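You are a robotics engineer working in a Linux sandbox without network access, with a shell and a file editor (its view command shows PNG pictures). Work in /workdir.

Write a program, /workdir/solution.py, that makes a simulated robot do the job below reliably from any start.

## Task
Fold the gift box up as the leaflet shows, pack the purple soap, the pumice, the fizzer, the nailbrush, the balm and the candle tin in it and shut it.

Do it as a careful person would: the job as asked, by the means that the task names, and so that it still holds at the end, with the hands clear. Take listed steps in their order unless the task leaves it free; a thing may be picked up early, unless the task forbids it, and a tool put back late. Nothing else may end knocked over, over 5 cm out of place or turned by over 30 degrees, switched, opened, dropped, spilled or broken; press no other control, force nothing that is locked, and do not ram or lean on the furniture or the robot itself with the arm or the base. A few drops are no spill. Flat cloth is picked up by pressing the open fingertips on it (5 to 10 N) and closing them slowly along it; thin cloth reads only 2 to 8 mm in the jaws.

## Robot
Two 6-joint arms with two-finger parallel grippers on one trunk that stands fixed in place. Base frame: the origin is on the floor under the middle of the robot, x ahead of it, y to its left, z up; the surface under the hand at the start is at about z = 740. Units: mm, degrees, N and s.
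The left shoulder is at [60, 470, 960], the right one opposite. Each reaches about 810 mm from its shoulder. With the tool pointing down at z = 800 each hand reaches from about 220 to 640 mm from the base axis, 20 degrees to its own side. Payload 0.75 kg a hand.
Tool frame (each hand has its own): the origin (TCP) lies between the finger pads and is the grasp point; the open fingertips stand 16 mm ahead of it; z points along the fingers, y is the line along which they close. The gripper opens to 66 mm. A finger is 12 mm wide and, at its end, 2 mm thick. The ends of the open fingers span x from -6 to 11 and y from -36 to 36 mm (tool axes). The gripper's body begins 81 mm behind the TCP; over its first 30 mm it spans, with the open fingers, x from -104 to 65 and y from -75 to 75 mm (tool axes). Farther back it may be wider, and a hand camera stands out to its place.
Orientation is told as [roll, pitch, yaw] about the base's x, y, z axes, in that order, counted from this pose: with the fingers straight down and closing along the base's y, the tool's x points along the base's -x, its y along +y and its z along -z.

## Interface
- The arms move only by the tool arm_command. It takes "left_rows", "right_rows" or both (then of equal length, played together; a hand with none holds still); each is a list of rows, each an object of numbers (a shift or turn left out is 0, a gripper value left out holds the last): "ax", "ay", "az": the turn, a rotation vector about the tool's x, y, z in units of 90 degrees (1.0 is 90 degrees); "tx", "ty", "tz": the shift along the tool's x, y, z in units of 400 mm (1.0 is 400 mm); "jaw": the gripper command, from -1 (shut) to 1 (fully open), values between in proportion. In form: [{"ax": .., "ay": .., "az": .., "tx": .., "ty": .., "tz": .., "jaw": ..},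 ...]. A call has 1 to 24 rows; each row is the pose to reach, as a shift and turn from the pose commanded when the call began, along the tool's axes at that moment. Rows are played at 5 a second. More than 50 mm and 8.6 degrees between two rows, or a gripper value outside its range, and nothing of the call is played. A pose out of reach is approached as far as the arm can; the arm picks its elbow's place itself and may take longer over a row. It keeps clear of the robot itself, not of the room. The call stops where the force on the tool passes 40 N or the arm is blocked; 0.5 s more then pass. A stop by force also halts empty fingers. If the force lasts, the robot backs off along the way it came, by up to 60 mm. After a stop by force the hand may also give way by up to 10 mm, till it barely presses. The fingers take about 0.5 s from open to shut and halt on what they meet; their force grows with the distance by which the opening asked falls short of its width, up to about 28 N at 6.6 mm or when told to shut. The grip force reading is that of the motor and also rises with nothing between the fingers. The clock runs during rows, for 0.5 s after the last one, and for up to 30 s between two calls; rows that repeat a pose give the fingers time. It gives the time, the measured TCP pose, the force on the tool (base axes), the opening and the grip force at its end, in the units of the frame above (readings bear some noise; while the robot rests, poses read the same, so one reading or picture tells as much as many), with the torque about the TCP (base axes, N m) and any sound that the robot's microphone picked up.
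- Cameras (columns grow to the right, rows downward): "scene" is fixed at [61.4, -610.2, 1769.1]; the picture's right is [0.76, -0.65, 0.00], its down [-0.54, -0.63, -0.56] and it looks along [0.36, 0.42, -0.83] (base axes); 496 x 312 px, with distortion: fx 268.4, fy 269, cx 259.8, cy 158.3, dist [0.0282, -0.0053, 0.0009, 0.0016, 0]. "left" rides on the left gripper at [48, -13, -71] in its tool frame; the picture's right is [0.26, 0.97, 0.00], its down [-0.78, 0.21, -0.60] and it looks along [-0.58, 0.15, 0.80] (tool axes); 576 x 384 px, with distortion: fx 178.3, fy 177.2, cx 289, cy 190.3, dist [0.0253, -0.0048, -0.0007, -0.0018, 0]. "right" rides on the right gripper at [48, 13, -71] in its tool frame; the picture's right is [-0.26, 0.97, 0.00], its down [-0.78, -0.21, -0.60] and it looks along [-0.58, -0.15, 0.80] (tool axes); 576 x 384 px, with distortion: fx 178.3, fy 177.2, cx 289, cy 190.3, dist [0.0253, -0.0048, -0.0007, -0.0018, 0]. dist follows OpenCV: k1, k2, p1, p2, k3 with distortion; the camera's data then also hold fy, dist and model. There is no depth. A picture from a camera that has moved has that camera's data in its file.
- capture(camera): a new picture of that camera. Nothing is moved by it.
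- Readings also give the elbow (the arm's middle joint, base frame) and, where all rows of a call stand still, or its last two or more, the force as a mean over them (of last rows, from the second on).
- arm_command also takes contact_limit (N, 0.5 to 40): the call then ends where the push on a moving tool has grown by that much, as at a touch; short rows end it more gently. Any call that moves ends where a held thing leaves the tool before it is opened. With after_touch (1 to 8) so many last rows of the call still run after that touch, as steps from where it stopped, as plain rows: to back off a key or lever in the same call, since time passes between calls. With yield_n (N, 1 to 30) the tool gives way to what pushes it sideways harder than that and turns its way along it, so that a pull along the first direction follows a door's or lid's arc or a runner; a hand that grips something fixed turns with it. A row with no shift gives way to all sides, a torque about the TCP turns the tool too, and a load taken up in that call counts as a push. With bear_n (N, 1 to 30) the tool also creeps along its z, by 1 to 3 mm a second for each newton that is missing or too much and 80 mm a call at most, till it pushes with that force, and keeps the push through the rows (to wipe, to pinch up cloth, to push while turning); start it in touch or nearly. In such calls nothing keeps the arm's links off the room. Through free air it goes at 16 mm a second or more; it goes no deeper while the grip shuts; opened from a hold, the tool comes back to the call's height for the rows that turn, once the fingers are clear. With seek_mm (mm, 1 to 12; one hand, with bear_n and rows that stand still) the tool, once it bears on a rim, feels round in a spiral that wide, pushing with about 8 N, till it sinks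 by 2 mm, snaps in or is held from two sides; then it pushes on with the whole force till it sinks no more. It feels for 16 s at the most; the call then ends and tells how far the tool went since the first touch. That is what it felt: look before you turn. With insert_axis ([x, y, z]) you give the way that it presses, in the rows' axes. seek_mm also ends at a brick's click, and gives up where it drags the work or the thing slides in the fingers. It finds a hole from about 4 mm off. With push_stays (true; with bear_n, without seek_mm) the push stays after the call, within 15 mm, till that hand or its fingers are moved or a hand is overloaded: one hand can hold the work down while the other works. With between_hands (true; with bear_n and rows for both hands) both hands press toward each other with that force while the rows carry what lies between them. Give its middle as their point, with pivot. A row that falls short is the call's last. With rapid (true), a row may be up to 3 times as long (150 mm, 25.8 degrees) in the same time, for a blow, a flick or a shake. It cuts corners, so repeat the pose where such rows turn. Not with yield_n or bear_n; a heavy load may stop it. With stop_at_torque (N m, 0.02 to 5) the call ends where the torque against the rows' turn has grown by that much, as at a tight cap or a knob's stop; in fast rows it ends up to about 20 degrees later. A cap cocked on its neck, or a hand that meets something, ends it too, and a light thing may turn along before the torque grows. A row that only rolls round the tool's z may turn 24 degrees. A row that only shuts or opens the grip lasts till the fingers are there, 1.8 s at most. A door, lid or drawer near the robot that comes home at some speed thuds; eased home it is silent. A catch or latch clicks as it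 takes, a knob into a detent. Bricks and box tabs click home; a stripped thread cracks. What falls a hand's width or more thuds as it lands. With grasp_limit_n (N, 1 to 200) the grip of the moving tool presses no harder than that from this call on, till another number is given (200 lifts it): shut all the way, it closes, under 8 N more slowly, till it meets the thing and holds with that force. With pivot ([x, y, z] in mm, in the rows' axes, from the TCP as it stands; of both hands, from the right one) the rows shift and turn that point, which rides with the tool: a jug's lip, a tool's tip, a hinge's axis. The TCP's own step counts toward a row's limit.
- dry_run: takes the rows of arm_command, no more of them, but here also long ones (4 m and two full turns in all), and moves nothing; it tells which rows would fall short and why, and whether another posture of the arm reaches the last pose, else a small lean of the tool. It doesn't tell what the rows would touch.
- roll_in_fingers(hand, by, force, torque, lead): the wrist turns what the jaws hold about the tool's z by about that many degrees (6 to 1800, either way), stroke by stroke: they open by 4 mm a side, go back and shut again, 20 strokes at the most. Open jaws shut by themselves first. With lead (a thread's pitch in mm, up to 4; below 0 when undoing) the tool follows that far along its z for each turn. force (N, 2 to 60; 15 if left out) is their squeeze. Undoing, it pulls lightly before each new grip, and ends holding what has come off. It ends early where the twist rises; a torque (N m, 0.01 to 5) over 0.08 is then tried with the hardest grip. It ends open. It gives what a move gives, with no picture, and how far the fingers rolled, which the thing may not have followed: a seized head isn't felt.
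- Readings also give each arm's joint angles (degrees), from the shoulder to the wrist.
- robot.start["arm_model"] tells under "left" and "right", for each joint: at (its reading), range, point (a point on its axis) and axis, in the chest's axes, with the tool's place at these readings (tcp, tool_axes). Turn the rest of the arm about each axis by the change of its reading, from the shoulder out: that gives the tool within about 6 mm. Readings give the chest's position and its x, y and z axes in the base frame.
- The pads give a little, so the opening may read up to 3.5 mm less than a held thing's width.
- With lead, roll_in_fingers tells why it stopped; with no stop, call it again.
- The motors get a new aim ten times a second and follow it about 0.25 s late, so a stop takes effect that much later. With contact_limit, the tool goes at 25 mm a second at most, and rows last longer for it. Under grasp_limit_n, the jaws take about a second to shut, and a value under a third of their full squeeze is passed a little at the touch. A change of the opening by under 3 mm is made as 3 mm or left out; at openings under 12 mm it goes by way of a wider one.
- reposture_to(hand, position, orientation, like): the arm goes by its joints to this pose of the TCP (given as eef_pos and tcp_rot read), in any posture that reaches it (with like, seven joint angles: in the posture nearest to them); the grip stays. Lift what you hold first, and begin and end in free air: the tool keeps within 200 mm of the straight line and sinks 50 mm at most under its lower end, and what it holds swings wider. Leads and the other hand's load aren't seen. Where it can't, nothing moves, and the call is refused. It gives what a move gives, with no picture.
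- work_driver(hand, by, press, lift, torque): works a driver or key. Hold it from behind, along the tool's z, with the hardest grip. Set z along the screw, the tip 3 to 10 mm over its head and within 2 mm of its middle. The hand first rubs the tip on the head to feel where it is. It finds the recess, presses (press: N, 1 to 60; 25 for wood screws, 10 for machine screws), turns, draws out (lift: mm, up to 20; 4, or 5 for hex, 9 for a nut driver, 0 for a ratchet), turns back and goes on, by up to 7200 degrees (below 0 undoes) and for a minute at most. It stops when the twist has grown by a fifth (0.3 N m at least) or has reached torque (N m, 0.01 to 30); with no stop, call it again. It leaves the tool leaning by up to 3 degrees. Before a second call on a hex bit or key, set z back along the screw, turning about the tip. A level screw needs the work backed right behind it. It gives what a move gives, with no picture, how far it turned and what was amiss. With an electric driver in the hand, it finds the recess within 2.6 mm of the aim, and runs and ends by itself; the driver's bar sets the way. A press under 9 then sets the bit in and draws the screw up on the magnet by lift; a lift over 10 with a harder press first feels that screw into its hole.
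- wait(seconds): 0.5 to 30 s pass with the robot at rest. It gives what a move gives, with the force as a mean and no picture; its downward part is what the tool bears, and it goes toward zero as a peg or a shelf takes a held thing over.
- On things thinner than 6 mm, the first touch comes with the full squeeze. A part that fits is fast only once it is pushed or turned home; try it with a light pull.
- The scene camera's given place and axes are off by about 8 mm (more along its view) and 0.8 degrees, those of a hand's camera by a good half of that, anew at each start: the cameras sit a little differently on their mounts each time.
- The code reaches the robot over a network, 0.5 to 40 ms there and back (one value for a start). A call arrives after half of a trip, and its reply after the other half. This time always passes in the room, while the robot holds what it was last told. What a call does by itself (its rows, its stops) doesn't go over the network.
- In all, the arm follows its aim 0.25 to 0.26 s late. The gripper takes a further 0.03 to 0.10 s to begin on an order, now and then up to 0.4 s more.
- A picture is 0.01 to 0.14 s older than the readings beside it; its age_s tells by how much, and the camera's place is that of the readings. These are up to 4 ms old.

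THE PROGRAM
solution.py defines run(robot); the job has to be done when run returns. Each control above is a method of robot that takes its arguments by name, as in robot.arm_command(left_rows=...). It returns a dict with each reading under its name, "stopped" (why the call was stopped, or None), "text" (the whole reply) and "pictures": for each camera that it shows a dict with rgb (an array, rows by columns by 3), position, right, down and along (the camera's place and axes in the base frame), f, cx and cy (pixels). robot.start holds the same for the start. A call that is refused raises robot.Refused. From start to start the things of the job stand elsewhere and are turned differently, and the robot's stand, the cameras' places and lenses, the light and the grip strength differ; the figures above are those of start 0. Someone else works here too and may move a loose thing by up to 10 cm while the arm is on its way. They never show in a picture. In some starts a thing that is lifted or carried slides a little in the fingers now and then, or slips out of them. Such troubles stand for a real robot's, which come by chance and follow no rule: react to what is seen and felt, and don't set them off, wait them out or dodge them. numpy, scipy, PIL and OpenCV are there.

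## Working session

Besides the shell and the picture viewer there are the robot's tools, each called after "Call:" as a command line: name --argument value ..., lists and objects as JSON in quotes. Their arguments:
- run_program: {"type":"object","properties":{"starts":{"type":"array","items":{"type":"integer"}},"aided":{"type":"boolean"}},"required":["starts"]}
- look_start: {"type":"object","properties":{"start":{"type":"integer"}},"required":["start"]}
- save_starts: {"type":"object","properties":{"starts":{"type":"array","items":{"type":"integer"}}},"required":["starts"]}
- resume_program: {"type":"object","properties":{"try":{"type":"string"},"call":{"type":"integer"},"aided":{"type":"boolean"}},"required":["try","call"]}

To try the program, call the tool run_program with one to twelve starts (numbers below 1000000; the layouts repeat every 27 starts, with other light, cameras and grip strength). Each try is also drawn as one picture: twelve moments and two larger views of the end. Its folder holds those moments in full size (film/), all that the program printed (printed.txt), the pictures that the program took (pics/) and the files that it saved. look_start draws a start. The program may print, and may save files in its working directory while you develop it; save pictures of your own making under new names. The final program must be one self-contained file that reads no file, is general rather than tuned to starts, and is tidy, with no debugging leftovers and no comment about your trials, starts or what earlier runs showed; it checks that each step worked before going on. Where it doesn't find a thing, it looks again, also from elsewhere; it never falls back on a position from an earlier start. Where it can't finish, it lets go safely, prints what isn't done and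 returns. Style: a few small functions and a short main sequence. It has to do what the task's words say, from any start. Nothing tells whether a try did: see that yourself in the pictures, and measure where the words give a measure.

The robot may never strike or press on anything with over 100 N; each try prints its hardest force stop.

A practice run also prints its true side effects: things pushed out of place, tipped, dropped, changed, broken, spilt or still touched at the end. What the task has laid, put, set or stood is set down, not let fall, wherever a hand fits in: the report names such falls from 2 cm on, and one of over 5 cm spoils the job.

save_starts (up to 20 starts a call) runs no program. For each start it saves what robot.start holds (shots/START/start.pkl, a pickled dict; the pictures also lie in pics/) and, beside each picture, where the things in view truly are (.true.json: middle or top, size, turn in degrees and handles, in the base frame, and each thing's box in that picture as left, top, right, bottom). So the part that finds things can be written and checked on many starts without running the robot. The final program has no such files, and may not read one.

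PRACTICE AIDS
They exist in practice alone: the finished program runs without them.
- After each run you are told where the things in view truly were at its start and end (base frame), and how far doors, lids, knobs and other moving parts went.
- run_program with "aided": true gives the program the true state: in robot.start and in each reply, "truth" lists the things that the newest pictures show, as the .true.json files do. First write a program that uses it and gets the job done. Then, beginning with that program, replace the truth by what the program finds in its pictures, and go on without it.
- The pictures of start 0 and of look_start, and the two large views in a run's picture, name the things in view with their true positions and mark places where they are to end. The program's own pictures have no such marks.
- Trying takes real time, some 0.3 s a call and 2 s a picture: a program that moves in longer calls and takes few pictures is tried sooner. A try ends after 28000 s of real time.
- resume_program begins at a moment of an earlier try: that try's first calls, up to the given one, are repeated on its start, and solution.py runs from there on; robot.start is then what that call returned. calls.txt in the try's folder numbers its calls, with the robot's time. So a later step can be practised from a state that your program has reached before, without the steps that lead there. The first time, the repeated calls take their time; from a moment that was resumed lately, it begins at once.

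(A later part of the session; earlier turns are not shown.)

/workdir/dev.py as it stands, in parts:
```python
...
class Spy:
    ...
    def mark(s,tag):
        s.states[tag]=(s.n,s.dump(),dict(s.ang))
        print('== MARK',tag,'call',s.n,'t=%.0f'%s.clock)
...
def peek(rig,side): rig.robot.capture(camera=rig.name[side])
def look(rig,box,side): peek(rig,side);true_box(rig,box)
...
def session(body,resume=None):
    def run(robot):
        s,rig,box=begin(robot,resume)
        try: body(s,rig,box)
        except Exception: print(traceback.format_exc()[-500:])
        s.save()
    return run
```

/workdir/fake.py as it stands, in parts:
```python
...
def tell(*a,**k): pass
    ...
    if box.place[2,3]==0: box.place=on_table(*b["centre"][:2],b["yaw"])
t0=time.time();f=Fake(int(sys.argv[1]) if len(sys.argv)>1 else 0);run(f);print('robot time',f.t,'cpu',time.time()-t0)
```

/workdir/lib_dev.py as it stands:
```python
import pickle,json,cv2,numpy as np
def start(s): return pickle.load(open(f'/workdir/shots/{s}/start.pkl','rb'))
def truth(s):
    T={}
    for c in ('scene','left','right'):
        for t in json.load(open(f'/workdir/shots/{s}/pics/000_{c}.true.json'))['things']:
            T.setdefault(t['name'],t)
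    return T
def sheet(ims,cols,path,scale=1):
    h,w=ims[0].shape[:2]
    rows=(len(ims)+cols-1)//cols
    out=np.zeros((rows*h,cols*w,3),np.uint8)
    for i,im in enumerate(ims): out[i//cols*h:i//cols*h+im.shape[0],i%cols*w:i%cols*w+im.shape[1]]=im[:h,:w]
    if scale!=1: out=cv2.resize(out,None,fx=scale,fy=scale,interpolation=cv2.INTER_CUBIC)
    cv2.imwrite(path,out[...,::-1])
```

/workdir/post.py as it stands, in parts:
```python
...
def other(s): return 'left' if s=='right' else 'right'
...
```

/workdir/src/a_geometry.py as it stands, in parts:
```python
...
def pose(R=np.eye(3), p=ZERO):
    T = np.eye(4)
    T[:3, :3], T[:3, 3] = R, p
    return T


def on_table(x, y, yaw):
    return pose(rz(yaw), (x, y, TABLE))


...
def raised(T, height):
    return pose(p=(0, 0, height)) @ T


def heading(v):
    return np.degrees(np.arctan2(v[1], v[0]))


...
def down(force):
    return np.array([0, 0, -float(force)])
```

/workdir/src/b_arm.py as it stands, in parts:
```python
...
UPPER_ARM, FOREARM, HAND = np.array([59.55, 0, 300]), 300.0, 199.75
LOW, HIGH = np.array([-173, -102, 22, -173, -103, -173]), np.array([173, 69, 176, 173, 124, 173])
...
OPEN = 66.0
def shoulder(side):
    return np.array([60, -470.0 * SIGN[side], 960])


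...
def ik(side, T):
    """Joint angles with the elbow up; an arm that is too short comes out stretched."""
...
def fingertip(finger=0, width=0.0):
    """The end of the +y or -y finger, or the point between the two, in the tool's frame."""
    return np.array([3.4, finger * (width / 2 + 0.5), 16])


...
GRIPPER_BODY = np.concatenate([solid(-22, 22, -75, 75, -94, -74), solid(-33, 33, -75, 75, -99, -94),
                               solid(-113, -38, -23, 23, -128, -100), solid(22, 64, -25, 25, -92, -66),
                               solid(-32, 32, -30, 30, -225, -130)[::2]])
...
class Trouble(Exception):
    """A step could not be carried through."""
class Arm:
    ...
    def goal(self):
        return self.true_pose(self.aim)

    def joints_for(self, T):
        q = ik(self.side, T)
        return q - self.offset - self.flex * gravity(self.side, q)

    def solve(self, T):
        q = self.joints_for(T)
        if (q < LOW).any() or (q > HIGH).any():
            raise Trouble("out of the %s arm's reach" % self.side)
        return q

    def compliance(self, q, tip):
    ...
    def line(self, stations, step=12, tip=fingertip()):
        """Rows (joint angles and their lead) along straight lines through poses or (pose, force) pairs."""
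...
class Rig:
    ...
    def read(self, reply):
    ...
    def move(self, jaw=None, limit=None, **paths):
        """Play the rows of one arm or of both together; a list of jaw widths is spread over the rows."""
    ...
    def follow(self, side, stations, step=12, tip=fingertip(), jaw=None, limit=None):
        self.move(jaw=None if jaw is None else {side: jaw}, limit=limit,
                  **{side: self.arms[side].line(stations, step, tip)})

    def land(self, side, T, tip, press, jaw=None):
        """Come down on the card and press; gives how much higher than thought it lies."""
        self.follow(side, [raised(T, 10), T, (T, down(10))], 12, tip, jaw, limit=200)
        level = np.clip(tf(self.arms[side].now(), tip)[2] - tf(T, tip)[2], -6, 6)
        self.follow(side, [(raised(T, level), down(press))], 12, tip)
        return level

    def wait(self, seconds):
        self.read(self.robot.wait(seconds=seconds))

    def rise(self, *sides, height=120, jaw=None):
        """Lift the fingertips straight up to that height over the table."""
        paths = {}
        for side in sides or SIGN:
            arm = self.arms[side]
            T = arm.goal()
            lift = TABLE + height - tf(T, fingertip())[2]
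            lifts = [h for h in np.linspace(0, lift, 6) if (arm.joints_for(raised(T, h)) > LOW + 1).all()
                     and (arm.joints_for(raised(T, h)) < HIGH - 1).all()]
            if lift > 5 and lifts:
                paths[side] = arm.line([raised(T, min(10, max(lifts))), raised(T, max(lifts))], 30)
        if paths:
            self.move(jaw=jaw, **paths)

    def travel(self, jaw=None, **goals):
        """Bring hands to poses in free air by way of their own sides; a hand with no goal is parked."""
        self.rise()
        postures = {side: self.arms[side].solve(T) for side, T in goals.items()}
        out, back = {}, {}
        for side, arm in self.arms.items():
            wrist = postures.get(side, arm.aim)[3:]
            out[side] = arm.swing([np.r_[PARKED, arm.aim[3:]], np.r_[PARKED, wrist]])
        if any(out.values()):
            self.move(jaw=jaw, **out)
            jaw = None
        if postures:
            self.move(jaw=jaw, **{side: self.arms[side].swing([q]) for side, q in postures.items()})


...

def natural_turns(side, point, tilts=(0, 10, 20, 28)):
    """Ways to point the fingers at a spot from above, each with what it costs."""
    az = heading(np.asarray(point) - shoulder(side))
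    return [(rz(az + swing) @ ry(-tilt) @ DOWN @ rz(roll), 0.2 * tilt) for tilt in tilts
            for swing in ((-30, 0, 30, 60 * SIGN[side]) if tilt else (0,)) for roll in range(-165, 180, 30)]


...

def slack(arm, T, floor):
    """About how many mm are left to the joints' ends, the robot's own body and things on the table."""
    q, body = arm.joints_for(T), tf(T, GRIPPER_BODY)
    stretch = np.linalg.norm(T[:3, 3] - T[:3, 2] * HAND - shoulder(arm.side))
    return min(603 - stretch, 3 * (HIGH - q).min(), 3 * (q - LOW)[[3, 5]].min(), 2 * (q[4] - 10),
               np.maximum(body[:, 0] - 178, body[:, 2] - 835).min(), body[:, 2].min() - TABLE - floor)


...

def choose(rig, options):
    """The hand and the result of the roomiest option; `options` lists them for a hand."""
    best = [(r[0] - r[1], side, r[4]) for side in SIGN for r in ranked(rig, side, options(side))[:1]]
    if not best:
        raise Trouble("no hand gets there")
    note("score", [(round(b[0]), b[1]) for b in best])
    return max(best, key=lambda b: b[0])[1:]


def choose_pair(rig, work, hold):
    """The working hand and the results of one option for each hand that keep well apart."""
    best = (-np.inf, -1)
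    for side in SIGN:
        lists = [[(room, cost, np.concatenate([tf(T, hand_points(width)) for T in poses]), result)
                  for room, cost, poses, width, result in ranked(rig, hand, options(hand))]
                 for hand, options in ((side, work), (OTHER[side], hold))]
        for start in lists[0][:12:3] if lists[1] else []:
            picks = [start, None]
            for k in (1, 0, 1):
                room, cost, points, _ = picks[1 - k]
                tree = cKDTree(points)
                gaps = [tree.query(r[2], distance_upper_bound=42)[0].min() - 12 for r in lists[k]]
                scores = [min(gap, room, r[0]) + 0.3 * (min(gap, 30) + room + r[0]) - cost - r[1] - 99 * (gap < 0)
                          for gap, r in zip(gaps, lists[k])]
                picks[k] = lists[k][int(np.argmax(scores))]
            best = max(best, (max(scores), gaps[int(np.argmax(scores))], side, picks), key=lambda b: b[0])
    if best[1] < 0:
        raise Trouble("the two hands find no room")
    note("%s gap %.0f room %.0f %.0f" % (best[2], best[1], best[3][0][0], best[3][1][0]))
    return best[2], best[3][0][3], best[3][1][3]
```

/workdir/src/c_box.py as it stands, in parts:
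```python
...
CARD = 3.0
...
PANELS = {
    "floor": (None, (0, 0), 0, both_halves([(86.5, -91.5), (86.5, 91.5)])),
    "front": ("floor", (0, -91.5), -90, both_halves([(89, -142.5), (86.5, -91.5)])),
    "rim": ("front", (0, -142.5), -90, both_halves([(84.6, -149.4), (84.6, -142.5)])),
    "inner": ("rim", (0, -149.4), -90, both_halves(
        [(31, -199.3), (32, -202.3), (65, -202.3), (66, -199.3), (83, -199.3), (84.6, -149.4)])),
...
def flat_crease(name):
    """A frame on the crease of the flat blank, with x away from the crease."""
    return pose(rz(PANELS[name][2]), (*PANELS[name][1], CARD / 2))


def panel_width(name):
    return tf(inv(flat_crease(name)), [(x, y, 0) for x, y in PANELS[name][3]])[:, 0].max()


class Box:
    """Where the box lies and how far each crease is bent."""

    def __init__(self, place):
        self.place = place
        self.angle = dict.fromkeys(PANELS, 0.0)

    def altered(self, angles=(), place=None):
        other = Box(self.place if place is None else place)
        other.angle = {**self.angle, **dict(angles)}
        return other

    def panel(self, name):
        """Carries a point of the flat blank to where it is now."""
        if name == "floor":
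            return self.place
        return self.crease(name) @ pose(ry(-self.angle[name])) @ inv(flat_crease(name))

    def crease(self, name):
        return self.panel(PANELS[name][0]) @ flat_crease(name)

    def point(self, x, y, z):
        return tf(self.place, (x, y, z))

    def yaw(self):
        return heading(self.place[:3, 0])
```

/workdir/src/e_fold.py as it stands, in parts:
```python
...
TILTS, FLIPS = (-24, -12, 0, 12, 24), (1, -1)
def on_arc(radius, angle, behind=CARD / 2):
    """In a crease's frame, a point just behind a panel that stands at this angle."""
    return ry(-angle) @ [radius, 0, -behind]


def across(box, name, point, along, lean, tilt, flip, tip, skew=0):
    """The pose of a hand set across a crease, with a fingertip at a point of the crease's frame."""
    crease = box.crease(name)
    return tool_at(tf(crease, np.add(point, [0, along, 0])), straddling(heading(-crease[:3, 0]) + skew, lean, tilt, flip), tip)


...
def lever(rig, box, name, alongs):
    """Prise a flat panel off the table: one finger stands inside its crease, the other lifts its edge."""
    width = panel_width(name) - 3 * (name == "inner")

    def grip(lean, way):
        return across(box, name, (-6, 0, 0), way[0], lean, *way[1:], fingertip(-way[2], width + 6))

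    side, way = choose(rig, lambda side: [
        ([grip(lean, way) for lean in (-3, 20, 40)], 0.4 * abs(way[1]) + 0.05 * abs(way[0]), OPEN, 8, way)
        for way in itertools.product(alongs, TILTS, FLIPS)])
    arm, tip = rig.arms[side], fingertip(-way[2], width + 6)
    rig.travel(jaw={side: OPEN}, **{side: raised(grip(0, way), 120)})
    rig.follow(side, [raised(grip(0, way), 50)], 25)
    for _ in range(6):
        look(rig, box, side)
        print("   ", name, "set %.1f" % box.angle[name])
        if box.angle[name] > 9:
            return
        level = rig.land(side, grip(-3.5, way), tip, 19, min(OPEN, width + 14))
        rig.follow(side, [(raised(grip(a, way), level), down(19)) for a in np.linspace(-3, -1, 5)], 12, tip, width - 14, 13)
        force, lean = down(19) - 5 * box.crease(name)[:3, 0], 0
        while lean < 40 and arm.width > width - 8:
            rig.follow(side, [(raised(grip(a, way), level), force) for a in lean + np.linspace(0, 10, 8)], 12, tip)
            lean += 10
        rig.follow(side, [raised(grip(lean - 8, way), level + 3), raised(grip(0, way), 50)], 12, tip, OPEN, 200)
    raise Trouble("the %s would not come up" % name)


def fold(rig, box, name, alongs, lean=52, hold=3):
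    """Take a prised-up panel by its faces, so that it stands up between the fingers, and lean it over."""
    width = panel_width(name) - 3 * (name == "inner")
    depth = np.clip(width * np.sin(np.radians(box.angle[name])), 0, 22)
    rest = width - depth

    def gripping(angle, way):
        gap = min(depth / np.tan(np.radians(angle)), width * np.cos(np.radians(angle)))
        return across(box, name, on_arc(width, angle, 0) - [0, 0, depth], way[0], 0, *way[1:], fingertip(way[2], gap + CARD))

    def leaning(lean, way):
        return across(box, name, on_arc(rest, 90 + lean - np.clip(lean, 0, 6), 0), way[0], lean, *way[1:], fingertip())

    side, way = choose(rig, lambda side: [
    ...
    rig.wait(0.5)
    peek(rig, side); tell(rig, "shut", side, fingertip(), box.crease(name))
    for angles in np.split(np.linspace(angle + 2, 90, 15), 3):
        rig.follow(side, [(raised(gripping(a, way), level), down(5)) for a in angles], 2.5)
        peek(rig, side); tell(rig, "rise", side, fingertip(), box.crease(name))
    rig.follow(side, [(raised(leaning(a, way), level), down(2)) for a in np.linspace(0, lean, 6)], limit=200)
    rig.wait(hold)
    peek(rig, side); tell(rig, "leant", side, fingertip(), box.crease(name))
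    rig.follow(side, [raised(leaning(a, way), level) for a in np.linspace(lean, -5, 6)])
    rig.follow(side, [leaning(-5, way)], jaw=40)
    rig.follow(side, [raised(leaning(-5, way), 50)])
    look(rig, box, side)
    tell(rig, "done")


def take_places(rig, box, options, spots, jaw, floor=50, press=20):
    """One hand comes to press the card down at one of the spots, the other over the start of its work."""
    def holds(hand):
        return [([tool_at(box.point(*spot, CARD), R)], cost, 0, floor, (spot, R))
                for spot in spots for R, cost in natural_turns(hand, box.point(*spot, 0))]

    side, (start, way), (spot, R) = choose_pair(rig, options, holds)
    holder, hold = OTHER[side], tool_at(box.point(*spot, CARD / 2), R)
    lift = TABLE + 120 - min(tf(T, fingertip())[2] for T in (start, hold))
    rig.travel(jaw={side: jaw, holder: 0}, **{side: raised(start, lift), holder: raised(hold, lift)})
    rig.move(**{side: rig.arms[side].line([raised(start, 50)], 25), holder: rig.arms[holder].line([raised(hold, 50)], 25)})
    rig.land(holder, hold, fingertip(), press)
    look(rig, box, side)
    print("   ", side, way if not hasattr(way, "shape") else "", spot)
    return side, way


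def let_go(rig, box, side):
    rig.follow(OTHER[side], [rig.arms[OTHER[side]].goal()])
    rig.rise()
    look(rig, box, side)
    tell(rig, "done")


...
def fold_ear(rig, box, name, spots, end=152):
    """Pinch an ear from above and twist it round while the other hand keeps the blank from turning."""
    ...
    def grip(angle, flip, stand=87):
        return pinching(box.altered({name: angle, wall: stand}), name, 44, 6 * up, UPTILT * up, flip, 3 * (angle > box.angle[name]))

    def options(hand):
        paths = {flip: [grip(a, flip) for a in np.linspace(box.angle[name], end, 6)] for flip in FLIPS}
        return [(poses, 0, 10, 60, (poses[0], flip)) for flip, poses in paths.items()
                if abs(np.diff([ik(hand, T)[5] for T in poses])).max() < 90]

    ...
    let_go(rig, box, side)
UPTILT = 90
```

View /workdir/runs/045_start0/film.png

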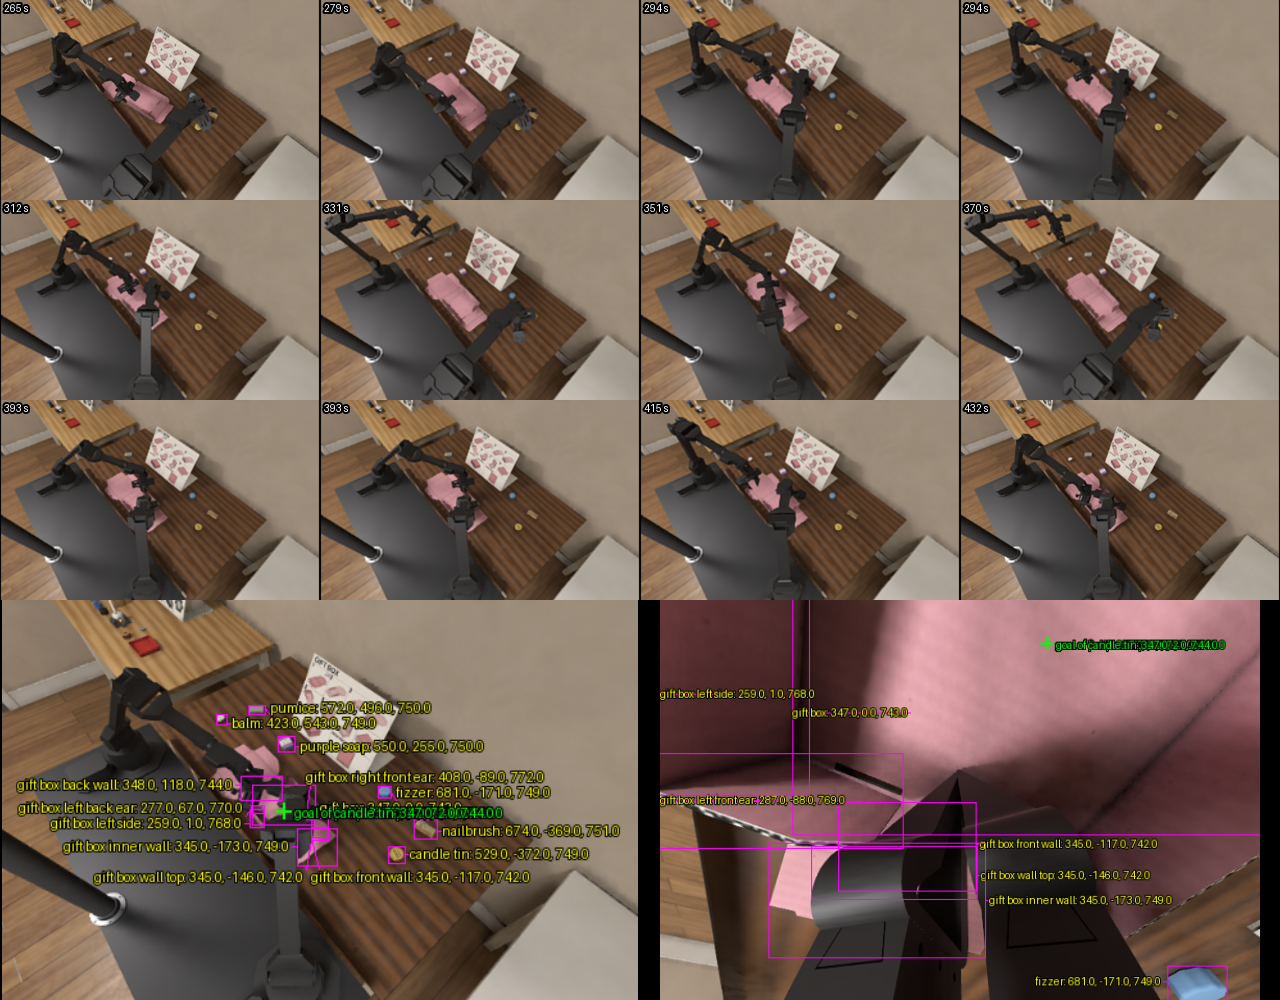

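```bash
cd /workdir; python3 - <<'E'
import re
p='src/e_fold.py';s=open(p).read()
s=s.replace('UPTILT * up','90 * up').replace('UPTILT = 90\n','')
s=s.replace('''    def leaning(lean, way):
        return across(box, name, on_arc(rest, 90 + lean - np.clip(lean, 0, 6), 0), way[0], lean, *way[1:], fingertip())
''','''    def leaning(lean, way, front=0):
        point = on_arc(rest, 90 + lean - np.clip(lean, 0, 6) - front, 0)
        return across(box.altered({"front": front}), name, point, way[0], lean, *way[1:], fingertip())
''')
s=s.replace('''    rig.follow(side, [raised(leaning(a, way), level) for a in np.linspace(lean, -5, 6)])
    rig.follow(side, [leaning(-5, way)], jaw=40)
    rig.follow(side, [raised(leaning(-5, way), 50)])
''','''    front = 42 * (name == "inner")
    if front:
        rig.follow(side, [raised(leaning(lean, way, a), level) for a in np.linspace(0, front, 6)], 6)
        rig.wait(hold)
        peek(rig, side); tell(rig, "lifted", side, fingertip(), box.crease(name))
    rig.follow(side, [raised(leaning(lean - (lean + 5) * f, way, front * (1 - f / 2)), level) for f in np.linspace(0, 1, 6)])
    rig.follow(side, [leaning(-5, way, front / 2)], jaw=40)
    rig.follow(side, [raised(leaning(-5, way, front / 2), 50)])
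''')
s+='''

def roll_front(rig, box):
    """Stand the front wall up with one finger, and tuck the inner wall down behind the ears with the other."""
    def scooping(angle, way, radius=50, back=0):
        return across(box, "front", on_arc(radius, angle, 2), 0, -50, *way, fingertip(way[1], OPEN)) @ pose(p=(0, 0, -back))

    def tucking(total, way):
        rim = np.interp(total, [165, 235, 270], [5, 25, 90])
        inner = np.array([0, 0, 51]) + on_arc(6.9, 90 + rim, 0) + on_arc(32, total, 2)
        outer = np.array([2, 0, np.interp(total, [165, 240], [30, 19])])
        width = np.linalg.norm(inner - outer) - 1
        return across(box, "front", outer, 0, -heading((inner - outer)[::2] * [-1, 1]), *way, fingertip(way[1], width)), width

    side, way = take_places(rig, box, lambda hand: [
        ([scooping(8, way), scooping(90, way), tucking(220, way)[0], tucking(268, way)[0]], 0.4 * abs(way[0]), 50, 10,
         (scooping(8, way, back=40), way)) for way in itertools.product(TILTS, FLIPS)], [(0, 20), (0, 40)], OPEN)
    low = max(box.angle["front"] - 10, 4)
    rig.follow(side, [scooping(low, way, back=40), scooping(low, way)])
    for angles in np.split(np.linspace(low, 90, 12), 2):
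        rig.follow(side, [scooping(a, way) for a in angles], 6)
        peek(rig, side); tell(rig, "scoop", side, fingertip(way[1], OPEN), box.crease("front"))
    rig.wait(2)
    for totals in np.split(np.linspace(160, 268, 20), 5):
        poses, widths = zip(*[tucking(t, way) for t in totals])
        rig.follow(side, poses, 5, jaw=[rig.arms[side].jaw, *widths])
        peek(rig, side); tell(rig, "tuck %.0f" % totals[-1], side, fingertip(), box.crease("front"))
    rig.follow(side, poses[-1:] * 3, jaw=0)
    rig.wait(1)
    peek(rig, side); tell(rig, "squeezed", side, fingertip(), box.crease("front"))
    rig.follow(side, poses[-1:] * 3, jaw=30)
    let_go(rig, box, side)
'''
open(p,'w').write(s)
p='src/b_arm.py';s=open(p).read()
s=s.replace('distance_upper_bound=42)[0].min() - 12','distance_upper_bound=52)[0].min() - 22')
open(p,'w').write(s)
E
cat > solution.py <<'E'
exec(open('/workdir/dev.py').read())
def body(s,rig,box):
  fold_ear(rig,box,'back ear-',[(0,-117)]);s.mark('ears')
  fold(rig,box,'inner',(0,));s.mark('inner')
  roll_front(rig,box);s.mark('front')
run=session(body,('045_start0','back ear+'))
E
python3 - <<'E'
import re
s=open('/workdir/fake.py').read()
s=s.replace('''t0=time.time();f=Fake''','''_begin=begin
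def begin(robot,resume=None):
    s,rig,box=_begin(robot,resume)
    for k,a in rig.arms.items(): robot.T[k]=a.told;robot.w[k]=a.jaw
    return s,rig,box
t0=time.time();f=Fake''')
open('/workdir/fake.py','w').write(s)
E
python3 fake.py | tail -30
```

```text
    . left gap 18 room 25 24
    left -1 (0, -117)
== MARK ears call 259 t=38
    . score [(14, 'right')]
== MARK inner call 284 t=79
    . right gap 0 room 11 28
    right (24, -1) (0, 40)
GAP 72 1 16
GAP 72 2 12
GAP 72 3 9
GAP 73 0 13
GAP 73 1 14
GAP 73 2 12
GAP 73 3 14
GAP 73 4 16
GAP 73 5 16
GAP 73 6 11
== MARK front call 314 t=119
robot time 118.50000000000001 cpu 0.8255701065063477
```

```bash
cd /workdir; sed -i 's/tilts=(0, 10, 20, 28)/tilts=(0, 12, 24, 36)/' src/b_arm.py; sed -i 's/\[(0, 20), (0, 40)\], OPEN/[(0, 35), (0, 55)], OPEN/' src/e_fold.py; python3 fake.py | tail -30
```

```text
    . left gap 19 room 25 22
    left -1 (0, -117)
== MARK ears call 259 t=38
    . score [(14, 'right')]
== MARK inner call 284 t=79
    . right gap 7 room 23 30
    right (0, -1) (0, 55)
GAP 72 2 12
GAP 73 6 17
== MARK front call 314 t=117
robot time 116.70000000000002 cpu 0.8020365238189697
```

Call:
resume_program --try "045_start0" --call 240 --aided true

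```text
start 0: the program ran to its end; ended at 531 s after 74 calls; force stops 0; side effects: none; picture: runs/046_start0/film.png
truly, at the start (base frame, mm): gift box middle [390.0, 13.0, 741.0], turned 12.0 degrees; purple soap middle [550.0, 255.0, 750.0], turned 81.0 degrees; gift box inside top [389.0, 14.0, 743.0], turned 12.0 degrees; pumice middle [572.0, 496.0, 750.0], turned 145.0 degrees; fizzer middle [681.0, -171.0, 749.0], turned 29.0 degrees; nailbrush middle [674.0, -369.0, 751.0], turned 100.0 degrees; balm middle [423.0, 543.0, 749.0], turned 128.0 degrees; candle tin middle [529.0, -372.0, 749.0], turned -107.0 degrees; gift box left back ear middle [256.0, 104.0, 741.0], turned to 0.0 degrees (shut 90.0, open 0.0); gift box back wall middle [365.0, 127.0, 741.0], turned to -0.0 degrees (shut 90.0, open 0.0); gift box left lid wing middle [242.0, 219.0, 741.0], turned to 0.0 degrees (shut 90.0, open 0.0); gift box left side middle [280.0, -11.0, 741.0], turned to 0.0 degrees (shut 90.0, open 0.0); gift box lid middle [342.0, 237.0, 741.0], turned to 0.0 degrees (shut 90.0, open 0.0); gift box right back ear middle [475.0, 150.0, 741.0], turned to 0.0 degrees (shut 90.0, open 0.0); gift box right lid wing middle [441.0, 261.0, 741.0], turned to 0.0 degrees (shut 90.0, open 0.0); gift box lid flap middle [320.0, 342.0, 741.0], turned to 0.0 degrees (shut 90.0, open 0.0)
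truly, at the end (base frame, mm): gift box middle [352.0, 3.0, 741.0], turned -2.0 degrees; purple soap middle [550.0, 255.0, 750.0], turned 81.0 degrees; gift box inside top [352.0, 5.0, 743.0], turned -2.0 degrees; pumice middle [572.0, 496.0, 750.0], turned 145.0 degrees; fizzer middle [681.0, -171.0, 749.0], turned 29.0 degrees; nailbrush middle [674.0, -369.0, 751.0], turned 100.0 degrees; balm middle [423.0, 543.0, 749.0], turned 128.0 degrees; candle tin middle [529.0, -372.0, 749.0], turned -107.0 degrees; gift box right front ear middle [412.0, -87.0, 772.0], turned to 89.1 degrees (shut 90.0, open 0.0); gift box left front ear middle [288.0, -83.0, 771.0], turned to 89.1 degrees (shut 90.0, open 0.0); gift box inner wall middle [347.0, -154.0, 771.0], turned to 65.3 degrees (shut 90.0, open 0.0); gift box right back ear middle [418.0, 89.0, 772.0], turned to 90.3 degrees (shut 90.0, open 0.0); gift box left back ear middle [292.0, 94.0, 771.0], turned to 88.5 degrees (shut 90.0, open 0.0); gift box front wall middle [348.0, -114.0, 744.0], turned to 5.7 degrees (shut 90.0, open 0.0); gift box wall top middle [347.0, -142.0, 747.0], turned to 0.2 degrees (shut 90.0, open 0.0); gift box back wall middle [355.0, 121.0, 742.0], turned to 0.0 degrees (shut 90.0, open 0.0)
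truly, parts that move: gift box left back ear turns from 90 (shut) to 0 (open) degrees: 0 at the start, -1.1 to 152.9 on the way, 88.5 at the end; gift box back wall turns from 90 (shut) to 0 (open) degrees: -0 at the start, -1.3 to 0.1 on the way, 0 at the end; gift box left lid wing turns from 90 (shut) to 0 (open) degrees: 0 at the start, 0 to 1.2 on the way, 1.1 at the end; gift box left side turns from 90 (shut) to 0 (open) degrees: 0 at the start, 0 to 88.4 on the way, 81.9 at the end; gift box lid turns from 90 (shut) to 0 (open) degrees: 0 at the start, 0 to 1 on the way, 0 at the end; gift box right back ear turns from 90 (shut) to 0 (open) degrees: 0 at the start, -1 to 156.3 on the way, 90.3 at the end; gift box right lid wing turns from 90 (shut) to 0 (open) degrees: 0 at the start, 0 to 26.5 on the way, 26.3 at the end; gift box lid flap turns from 90 (shut) to 0 (open) degrees: 0 at the start, 0 to 17.5 on the way, 17.5 at the end
3 -6.9  0.9] F8 w2.0
253 ear [348.0, 0.0] -2.0 inner=18 fe-=89 fe+=89 s-=86 be-=153 | p[-37.   7.  25.] e[2.1 2.9 1.9] L[-6.  -7.3  1.5] F11 w2.0
259 done [348.0, -1.0] -2.0 inner=18 fe-=89 fe+=89 s-=82 be-=89
== MARK ears call 259 t=444
    . score [(13, 'right')]
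268 shut [346.0, -4.0] -1.0 inner=19 fe-=89 s+=79 fe+=89 s-=82 be-=89 | p[22. -1.  2.] e[ 0.4 -0.8  0.1] L[ -3.    3.2 -10.7] F14 w45.6
270 rise [345.0, -3.0] -1.0 inner=37 rim=5 fe-=89 s+=79 fe+=89 s-=82 be-=89 | p[27. -2. 20.] e[-0.2 -2.   0.9] L[-2.6  3.  -8.8] F2 w17.3
272 rise [344.0, -2.0] 0.0 inner=49 rim=11 fe-=89 s+=79 fe+=89 s-=82 be-=89 | p[19. -2. 30.] e[ 3.1 -1.4 -1.6] L[-3.3  2.3 -6.1] F2 w9.2
274 rise [343.0, -1.0] 0.0 inner=73 rim=11 fe-=89 s+=79 fe+=89 s-=82 be-=89 | p[ 3. -1. 35.] e[ 4.8 -1.2 -1.8] L[-5.9  4.1 -8.2] F8 w3.4
277 leant [344.0, -4.0] 0.0 inner=117 rim=10 fe-=100 s+=79 fe+=89 front=14 s-=88 be-=89 | p[-29.   0.  36.] e[-4.2  0.3 10.2] L[ -3.3   3.5 -11.6] F16 w2.0
280 lifted [345.0, 5.0] -1.0 tilt7 inner=116 rim=8 fe-=89 s+=79 fe+=89 front=9 s-=82 be-=88 | p[-39.  -1.  65.] e[ 0.1 -1.4 -0.5] L[-1.3  1.2  0.1] F10 w2.0
284 done [351.0, 1.0] -2.0 inner=68 rim=1 fe-=89 s+=79 fe+=89 s-=82 be-=88
== MARK inner call 284 t=488
    . right gap 8 room 23 30
    right (0, -1) (0, 55)
294 scoop [352.0, 3.0] -2.0 inner=97 rim=5 fe-=89 be+=90 fe+=89 front=13 be-=88 | p[44.  3. 32.] e[ 6.5  3.1 -0.8] L[-7.1  2.4 -4.8] F5 w66.0
296 scoop [352.0, 3.0] -2.0 inner=68 fe-=89 be+=90 fe+=89 front=7 be-=88 | p[ 3. -1. 50.] e[ 1.5 -1.3 -0.3] L[-5.7  3.7 -4. ] F6 w66.0
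299 tuck 177 [351.0, 4.0] -2.0 inner=65 fe-=89 be+=90 fe+=89 front=6 be-=88 | p[-15.  -2.  45.] e[ 0.9 -2.1 -0.2] L[-2.2  1.4 -2.5] F4 w46.2
301 tuck 200 [351.0, 4.0] -2.0 inner=65 fe-=89 be+=90 fe+=89 front=6 be-=88 | p[-16.  -1.  37.] e[-0.7 -1.1 -0.2] L[-2.4  1.8 -0.5] F7 w40.1
303 tuck 223 [351.0, 4.0] -2.0 inner=65 fe-=89 be+=90 fe+=89 front=6 be-=88 | p[-12.  -2.  29.] e[ 0.7 -1.8 -0.2] L[-2.2  1.6 -2.2] F6 w32.0
305 tuck 245 [351.0, 4.0] -2.0 inner=65 fe-=89 be+=90 fe+=89 front=6 be-=88 | p[-8. -2. 23.] e[ 0.8 -1.8 -0.6] L[-2.5  1.9 -1.5] F4 w22.1
307 tuck 268 [351.0, 4.0] -2.0 inner=65 fe-=89 be+=90 fe+=89 front=6 be-=88 | p[-4. -2. 19.] e[ 0.4 -1.5  0.2] L[-1.8  1.5 -1.7] F5 w11.2
310 squeezed [351.0, 4.0] -2.0 inner=65 fe-=89 be+=90 fe+=89 front=6 be-=88 | p[-4. -1. 19.] e[ 0.2 -1.4  0.2] L[-1.8  1.5 -1.7] F7 w0.0
314 done [352.0, 3.0] -2.0 inner=65 fe-=89 be+=90 fe+=89 front=6 be-=88
== MARK front call 314 t=531
```

```bash
cd /workdir; python3 - <<'E'
p='src/e_fold.py';s=open(p).read()
a=s.index('def fold(rig');b=s.index('def take_places')
s=s[:a]+'''def fold_ways(box, name, alongs):
    """Ways to take a prised-up panel: where along it, the hand's tilt, which finger is behind, how deep."""
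    depth = np.clip(reach_of(name) * np.sin(np.radians(box.angle[name])), 0, 22)
    return list(itertools.product(alongs, TILTS, FLIPS, [depth]))


def gripping(box, name, angle, way, gap=None):
    """The upright hand whose outer finger is behind the edge of a panel at this angle."""
    width, (along, tilt, flip, depth) = reach_of(name), way
    edge = on_arc(width, angle, 0) - [0, 0, depth]
    if gap:
        return across(box, name, edge + [10, 0, 0], along, 0, tilt, flip, fingertip(flip, gap))
    gap = min(depth / np.tan(np.radians(angle)), width * np.cos(np.radians(angle)))
    return across(box, name, edge, along, 0, tilt, flip, fingertip(flip, gap + CARD))


def leaning(box, name, lean, way, front=0):
    """The hand that holds a panel by its faces and leans it over, with the front wall raised so far."""
    point = on_arc(reach_of(name) - way[3], 90 + lean - np.clip(lean, 0, 6) - front, 0)
    return across(box.altered({"front": front}) if front else box, name, point, way[0], lean, *way[1:3], fingertip())


def stand_up(rig, box, side, name, way):
    """Shut the fingers on a prised-up panel while rising, so that it stands up between them."""
    angle, tip, level = box.angle[name], fingertip(-way[2], OPEN), 0
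    if angle < 25:
        level = rig.land(side, gripping(box, name, angle, way, OPEN), tip, 10, OPEN)
    else:
        rig.follow(side, [gripping(box, name, angle, way, OPEN)])
    rig.follow(side, [(raised(gripping(box, name, angle, way), level), down(8))] * 5, tip=tip, jaw=[0], limit=15)
    rig.follow(side, [(raised(gripping(box, name, a, way), level), down(5)) for a in np.linspace(angle + 2, 90, 15)], 2.5)
    peek(rig, side); tell(rig, "rise", side, fingertip(), box.crease(name))
    return level


def fold(rig, box, name, alongs, lean=52, hold=3):
    """Take a prised-up panel by its faces and lean it over, so that it stays up when it springs back."""
    side, way = choose(rig, lambda side: [
        ([gripping(box, name, 20, way), leaning(box, name, 0, way), leaning(box, name, lean, way)],
         0.4 * abs(way[1]) + 0.05 * abs(way[0]), OPEN, -20, way) for way in fold_ways(box, name, alongs)])
    start = gripping(box, name, box.angle[name], way, OPEN)
    rig.travel(jaw={side: OPEN}, **{side: raised(start, 120)})
    rig.follow(side, [raised(start, 50)], 25)
    look(rig, box, side)
    level = stand_up(rig, box, side, name, way)
    rig.follow(side, [(raised(leaning(box, name, a, way), level), down(2)) for a in np.linspace(0, lean, 6)], limit=200)
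    rig.wait(hold)
    peek(rig, side); tell(rig, "leant", side, fingertip(), box.crease(name))
    rig.follow(side, [raised(leaning(box, name, a, way), level) for a in np.linspace(lean, -5, 6)])
    rig.follow(side, [leaning(box, name, -5, way)], jaw=40)
    rig.follow(side, [raised(leaning(box, name, -5, way), 50)])
    look(rig, box, side)
    tell(rig, "done")


'''+s[b:]
s=s.replace('''    width = panel_width(name) - 3 * (name == "inner")

    def grip(lean''','''    width = reach_of(name)

    def grip(lean''')
a=s.index('def roll_front')
s=s[:a]+'''def scooping(box, angle, way):
    """The open hand, leaning outward, whose outer finger is behind the front wall."""
    return across(box, "front", on_arc(48, angle, 2), 0, -50, *way[1:3], fingertip(way[2], OPEN))


def tucking(box, total, way):
    """The pose and the opening with one finger behind the front wall and one on the inner wall, rolled so far."""
    rim = np.interp(total, [165, 235, 270], [5, 25, 90])
    inner = np.array([0, 0, 51]) + on_arc(6.9, 90 + rim, 0) + on_arc(32, total, 2)
    outer = np.array([2, 0, np.interp(total, [150, 165, 240], [40, 30, 19])])
    width = np.linalg.norm(inner - outer) - 1
    return across(box, "front", outer, 0, -heading((inner - outer)[::2] * [-1, 1]), *way[1:3], fingertip(way[2], width)), width


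def roll_front(rig, box):
    """Raise the front wall by the inner wall, then tuck that down behind the ears until its tabs click in."""
    side, way = take_places(rig, box, lambda hand: [
        ([leaning(box, "inner", 30, way), leaning(box, "inner", 25, way, 55), scooping(box, 25, way), tucking(box, 268, way)[0]],
         0.4 * abs(way[1]), 30, 10, (gripping(box, "inner", box.angle["inner"], way, OPEN), way))
        for way in fold_ways(box, "inner", [0])], [(0, 35), (0, 55)], OPEN)
    level = stand_up(rig, box, side, "inner", way)
    rig.follow(side, [(raised(leaning(box, "inner", a, way), level), down(4)) for a in np.linspace(0, 30, 4)], limit=200)
    rig.wait(3)
    peek(rig, side); tell(rig, "leant", side, fingertip(), box.crease("front"))
    rig.follow(side, [raised(leaning(box, "inner", 30 - a / 11, way, a), level) for a in np.linspace(0, 55, 8)], 6)
    rig.wait(2)
    peek(rig, side); tell(rig, "lifted", side, fingertip(), box.crease("front"))
    rig.follow(side, [raised(leaning(box, "inner", 8, way, 33), level)])
    rig.follow(side, [raised(leaning(box, "inner", 8, way, 33), level)] * 3, jaw=[OPEN])
    peek(rig, side); tell(rig, "let go", side, fingertip(), box.crease("front"))
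    box.angle.update(front=0, inner=0)
    for angles in np.split(np.linspace(20, 90, 12), 2):
        rig.follow(side, [raised(scooping(box, a, way), level) for a in angles], 8)
        peek(rig, side); tell(rig, "scoop", side, fingertip(way[2], OPEN), box.crease("front"))
    for totals in np.split(np.linspace(150, 268, 20), 5):
        poses, widths = zip(*[tucking(box, t, way) for t in totals])
        rig.follow(side, [raised(T, level) for T in poses], 5, jaw=[rig.arms[side].jaw, *widths])
        peek(rig, side); tell(rig, "tuck %.0f" % totals[-1], side, fingertip(), box.crease("front"))
    rig.follow(side, [rig.arms[side].goal()] * 8, jaw=[0])
    peek(rig, side); tell(rig, "squeezed", side, fingertip(), box.crease("front"))
    rig.follow(side, [rig.arms[side].goal()] * 3, jaw=[30])
    let_go(rig, box, side)
'''
open(p,'w').write(s)
p='src/c_box.py';s=open(p).read()
a=s.index('def panel_width');b=s.index('class Box')
s=s[:a]+'''def reach_of(name):
    """How far the middle of a panel's edge is from its crease."""
    return tf(inv(flat_crease(name)), [(x, y, 0) for x, y in PANELS[name][3]])[:, 0].max() - 3 * (name == "inner")


'''+s[b:]
open(p,'w').write(s)
E
cat > solution.py <<'E'
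exec(open('/workdir/dev.py').read())
def body(s,rig,box):
  fold_ear(rig,box,'back ear-',[(0,-117)]);s.mark('ears')
  roll_front(rig,box);s.mark('front')
run=session(body,('045_start0','back ear+'))
E
python3 fake.py | tail -30
```

```text
    . left gap 19 room 25 22
    left -1 (0, -117)
== MARK ears call 259 t=38
    . right gap 1 room 30 30
    right (0, 0, 1, np.float64(15.419948019309876)) (0, 55)
py", line 228, in follow
    **{side: self.arms[side].line(stations, step, tip)})
             ~~~~~~~~~~~~~~~~~~~~^^^^^^^^^^^^^^^^^^^^^
  File "/workdir/src/b_arm.py", line 137, in line
    rows += [np.r_[self.solve(between(A, B, k / n)), lead + (new_lead - lead) * k / n] for k in range(1, n + 1)]
                   ~~~~~~~~~~^^^^^^^^^^^^^^^^^^^^^^
  File "/workdir/src/b_arm.py", line 121, in solve
    raise Trouble("out of the %s arm's reach" % self.side)
Trouble: out of the right arm's reach

robot time 80.7 cpu 0.7593710422515869
```

```bash
cd /workdir; cat > t1.py <<'E'
exec(open('/workdir/dev.py').read())
box=Box(on_table(348,0,-2));box.angle['inner']=18
for flip in (1,-1):
  way=(0,0,flip,15)
  for T in [gripping(box,'inner',18,way,66),leaning(box, "inner", 30, way), leaning(box, "inner", 25, way, 55), scooping(box, 25, way),scooping(box,90,way),tucking(box,150,way)[0],tucking(box,200,way)[0], tucking(box, 268, way)[0]]:
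    print(flip,ik('right',T),T[:3,3])
E
python3 t1.py
```

```text
1 [  46.8   31.9  106.8    0.    41.3 -131.2] [ 338.6 -173.1  757.9]
1 [  57.4   49.3   70.8  -14.8   86.5 -116.2] [ 340.2 -127.   787.2]
1 [  57.6   44.6   67.8  -12.3   89.5 -117.9] [ 340.9 -106.4  836.4]
1 [ 34.8  29.4 123.8 101.   38.7 125.3] [ 340.2 -126.4  795.9]
1 [ 40.1  27.1 118.   95.4  34.8 138.1] [341.7 -84.1 825.4]
1 [ 39.2  29.4 119.1  99.8  36.1 131.9] [341.4 -91.  809.5]
1 [ 44.4  29.9 111.4  63.5  25.9 170.8] [341.6 -85.1 791.4]
1 [  53.    37.7   90.2    1.9   50.  -126.2] [341.5 -88.  776.8]
-1 [ 46.1  32.5 105.6   0.   41.9  48.1] [ 345.3 -173.4  757.9]
-1 [ 56.7  50.   69.4 -15.1  87.   63.1] [ 347.  -127.2  787.2]
-1 [ 57.   45.3  66.4 -12.6  90.   61.4] [ 347.7 -106.6  836.4]
-1 [ 34.1  29.9 122.5  99.4  38.9 -53.4] [ 347.  -126.6  795.9]
-1 [ 39.4  27.7 116.8  93.9  35.1 -40.8] [348.5 -84.3 825.4]
-1 [ 38.5  29.9 117.9  98.2  36.4 -46.9] [348.2 -91.3 809.5]
-1 [ 43.7  30.5 110.3  62.3  26.5  -8.4] [348.4 -85.4 791.4]
-1 [52.3 38.3 89.1  1.9 50.6 53.1] [348.3 -88.3 776.8]
```

```bash
cd /workdir; python3 - <<'E'
p='src/b_arm.py';s=open(p).read()
a=s.index('def slack');b=s.index('def choose(')
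s=s[:a]+'''def slack(arm, poses, floor):
    """About how many mm are left, on a way through poses, to the joints' ends, the robot's body and the table."""
    room, last = 30, None
    for T in poses:
        room = min(room, 603 - np.linalg.norm(T[:3, 3] - T[:3, 2] * HAND - shoulder(arm.side)))
        if room < 0:
            break
        q, body = ik(arm.side, T) - arm.offset, tf(T, GRIPPER_BODY)
        room = min(room, 3 * (HIGH - q).min(), 3 * (q - LOW)[[3, 5]].min(), 2 * (q[4] - 10),
                   np.maximum(body[:, 0] - 178, body[:, 2] - 835).min(), body[:, 2].min() - TABLE - floor,
                   30 if last is None else 170 - abs(q - last).max())
        last = q
    return room


def ranked(rig, side, options):
    """The options (poses, cost, jaw width, floor, result) that the hand can take, the roomiest first."""
    rated = [(slack(rig.arms[side], poses, floor), cost, poses, width, result) for poses, cost, width, floor, result in options]
    return sorted((r for r in rated if r[0] > 0), key=lambda r: r[1] - r[0])[:60]


'''+s[b:]
open(p,'w').write(s)
p='src/e_fold.py';s=open(p).read()
s=s.replace('''        return [(poses, 0, 10, 60, (poses[0], flip)) for flip, poses in paths.items()
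                if abs(np.diff([ik(hand, T)[5] for T in poses])).max() < 90]''','''        return [(poses, 0, 10, 60, (poses[0], flip)) for flip, poses in paths.items()]''')
open(p,'w').write(s)
E
python3 fake.py | tail -30
```

```text
    . left gap 19 room 25 22
    left -1 (0, -117)
== MARK ears call 259 t=38
    . right gap 1 room 30 30
    right (0, 0, -1, np.float64(15.419948019309876)) (0, 55)
GAP 58 2 13
GAP 59 0 16
GAP 59 1 16
GAP 59 6 16
== MARK front call 300 t=99
robot time 98.69999999999999 cpu 0.7169909477233887
```

```bash
cd /workdir; python3 - <<'E'
p='src/b_arm.py';s=open(p).read()
a=s.index('    def rise(');b=s.index('    def travel(')
s=s[:a]+'''    def rise(self, height=110, jaw=None):
        """Lift the hands that are low straight up, side by side, till the fingertips are that high over the table."""
        lifts = {side: TABLE + height - tf(arm.goal(), fingertip())[2] for side, arm in self.arms.items()}
        paths = {}
        for side, arm in self.arms.items():
            T = arm.goal()
            fit = [h for h in np.linspace(0, max(lifts.values()), 6) if arm.reaches(raised(T, h))]
            if lifts[side] > 5 and fit:
                paths[side] = arm.line([raised(T, min(10, max(fit))), raised(T, max(fit))], 35)
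        if paths:
            self.move(jaw=jaw, **paths)

'''+s[b:]
s=s.replace('''    def solve(self, T):
        q = self.joints_for(T)
        if (q < LOW).any() or (q > HIGH).any():
            raise Trouble("out of the %s arm's reach" % self.side)
        return q
''','''    def reaches(self, T):
        q = self.joints_for(T)
        return (q > LOW).all() and (q < HIGH).all()

    def solve(self, T):
        if not self.reaches(T):
            raise Trouble("out of the %s arm's reach" % self.side)
        return self.joints_for(T)
''')
open(p,'w').write(s)
E
python3 fake.py | tail -30
```

```text
    . left gap 19 room 25 22
    left -1 (0, -117)
== MARK ears call 259 t=38
    . right gap 1 room 30 30
    right (0, 0, -1, np.float64(15.419948019309876)) (0, 55)
GAP 58 2 13
GAP 59 0 16
GAP 59 1 16
== MARK front call 300 t=98
robot time 98.3 cpu 0.7506008148193359
```

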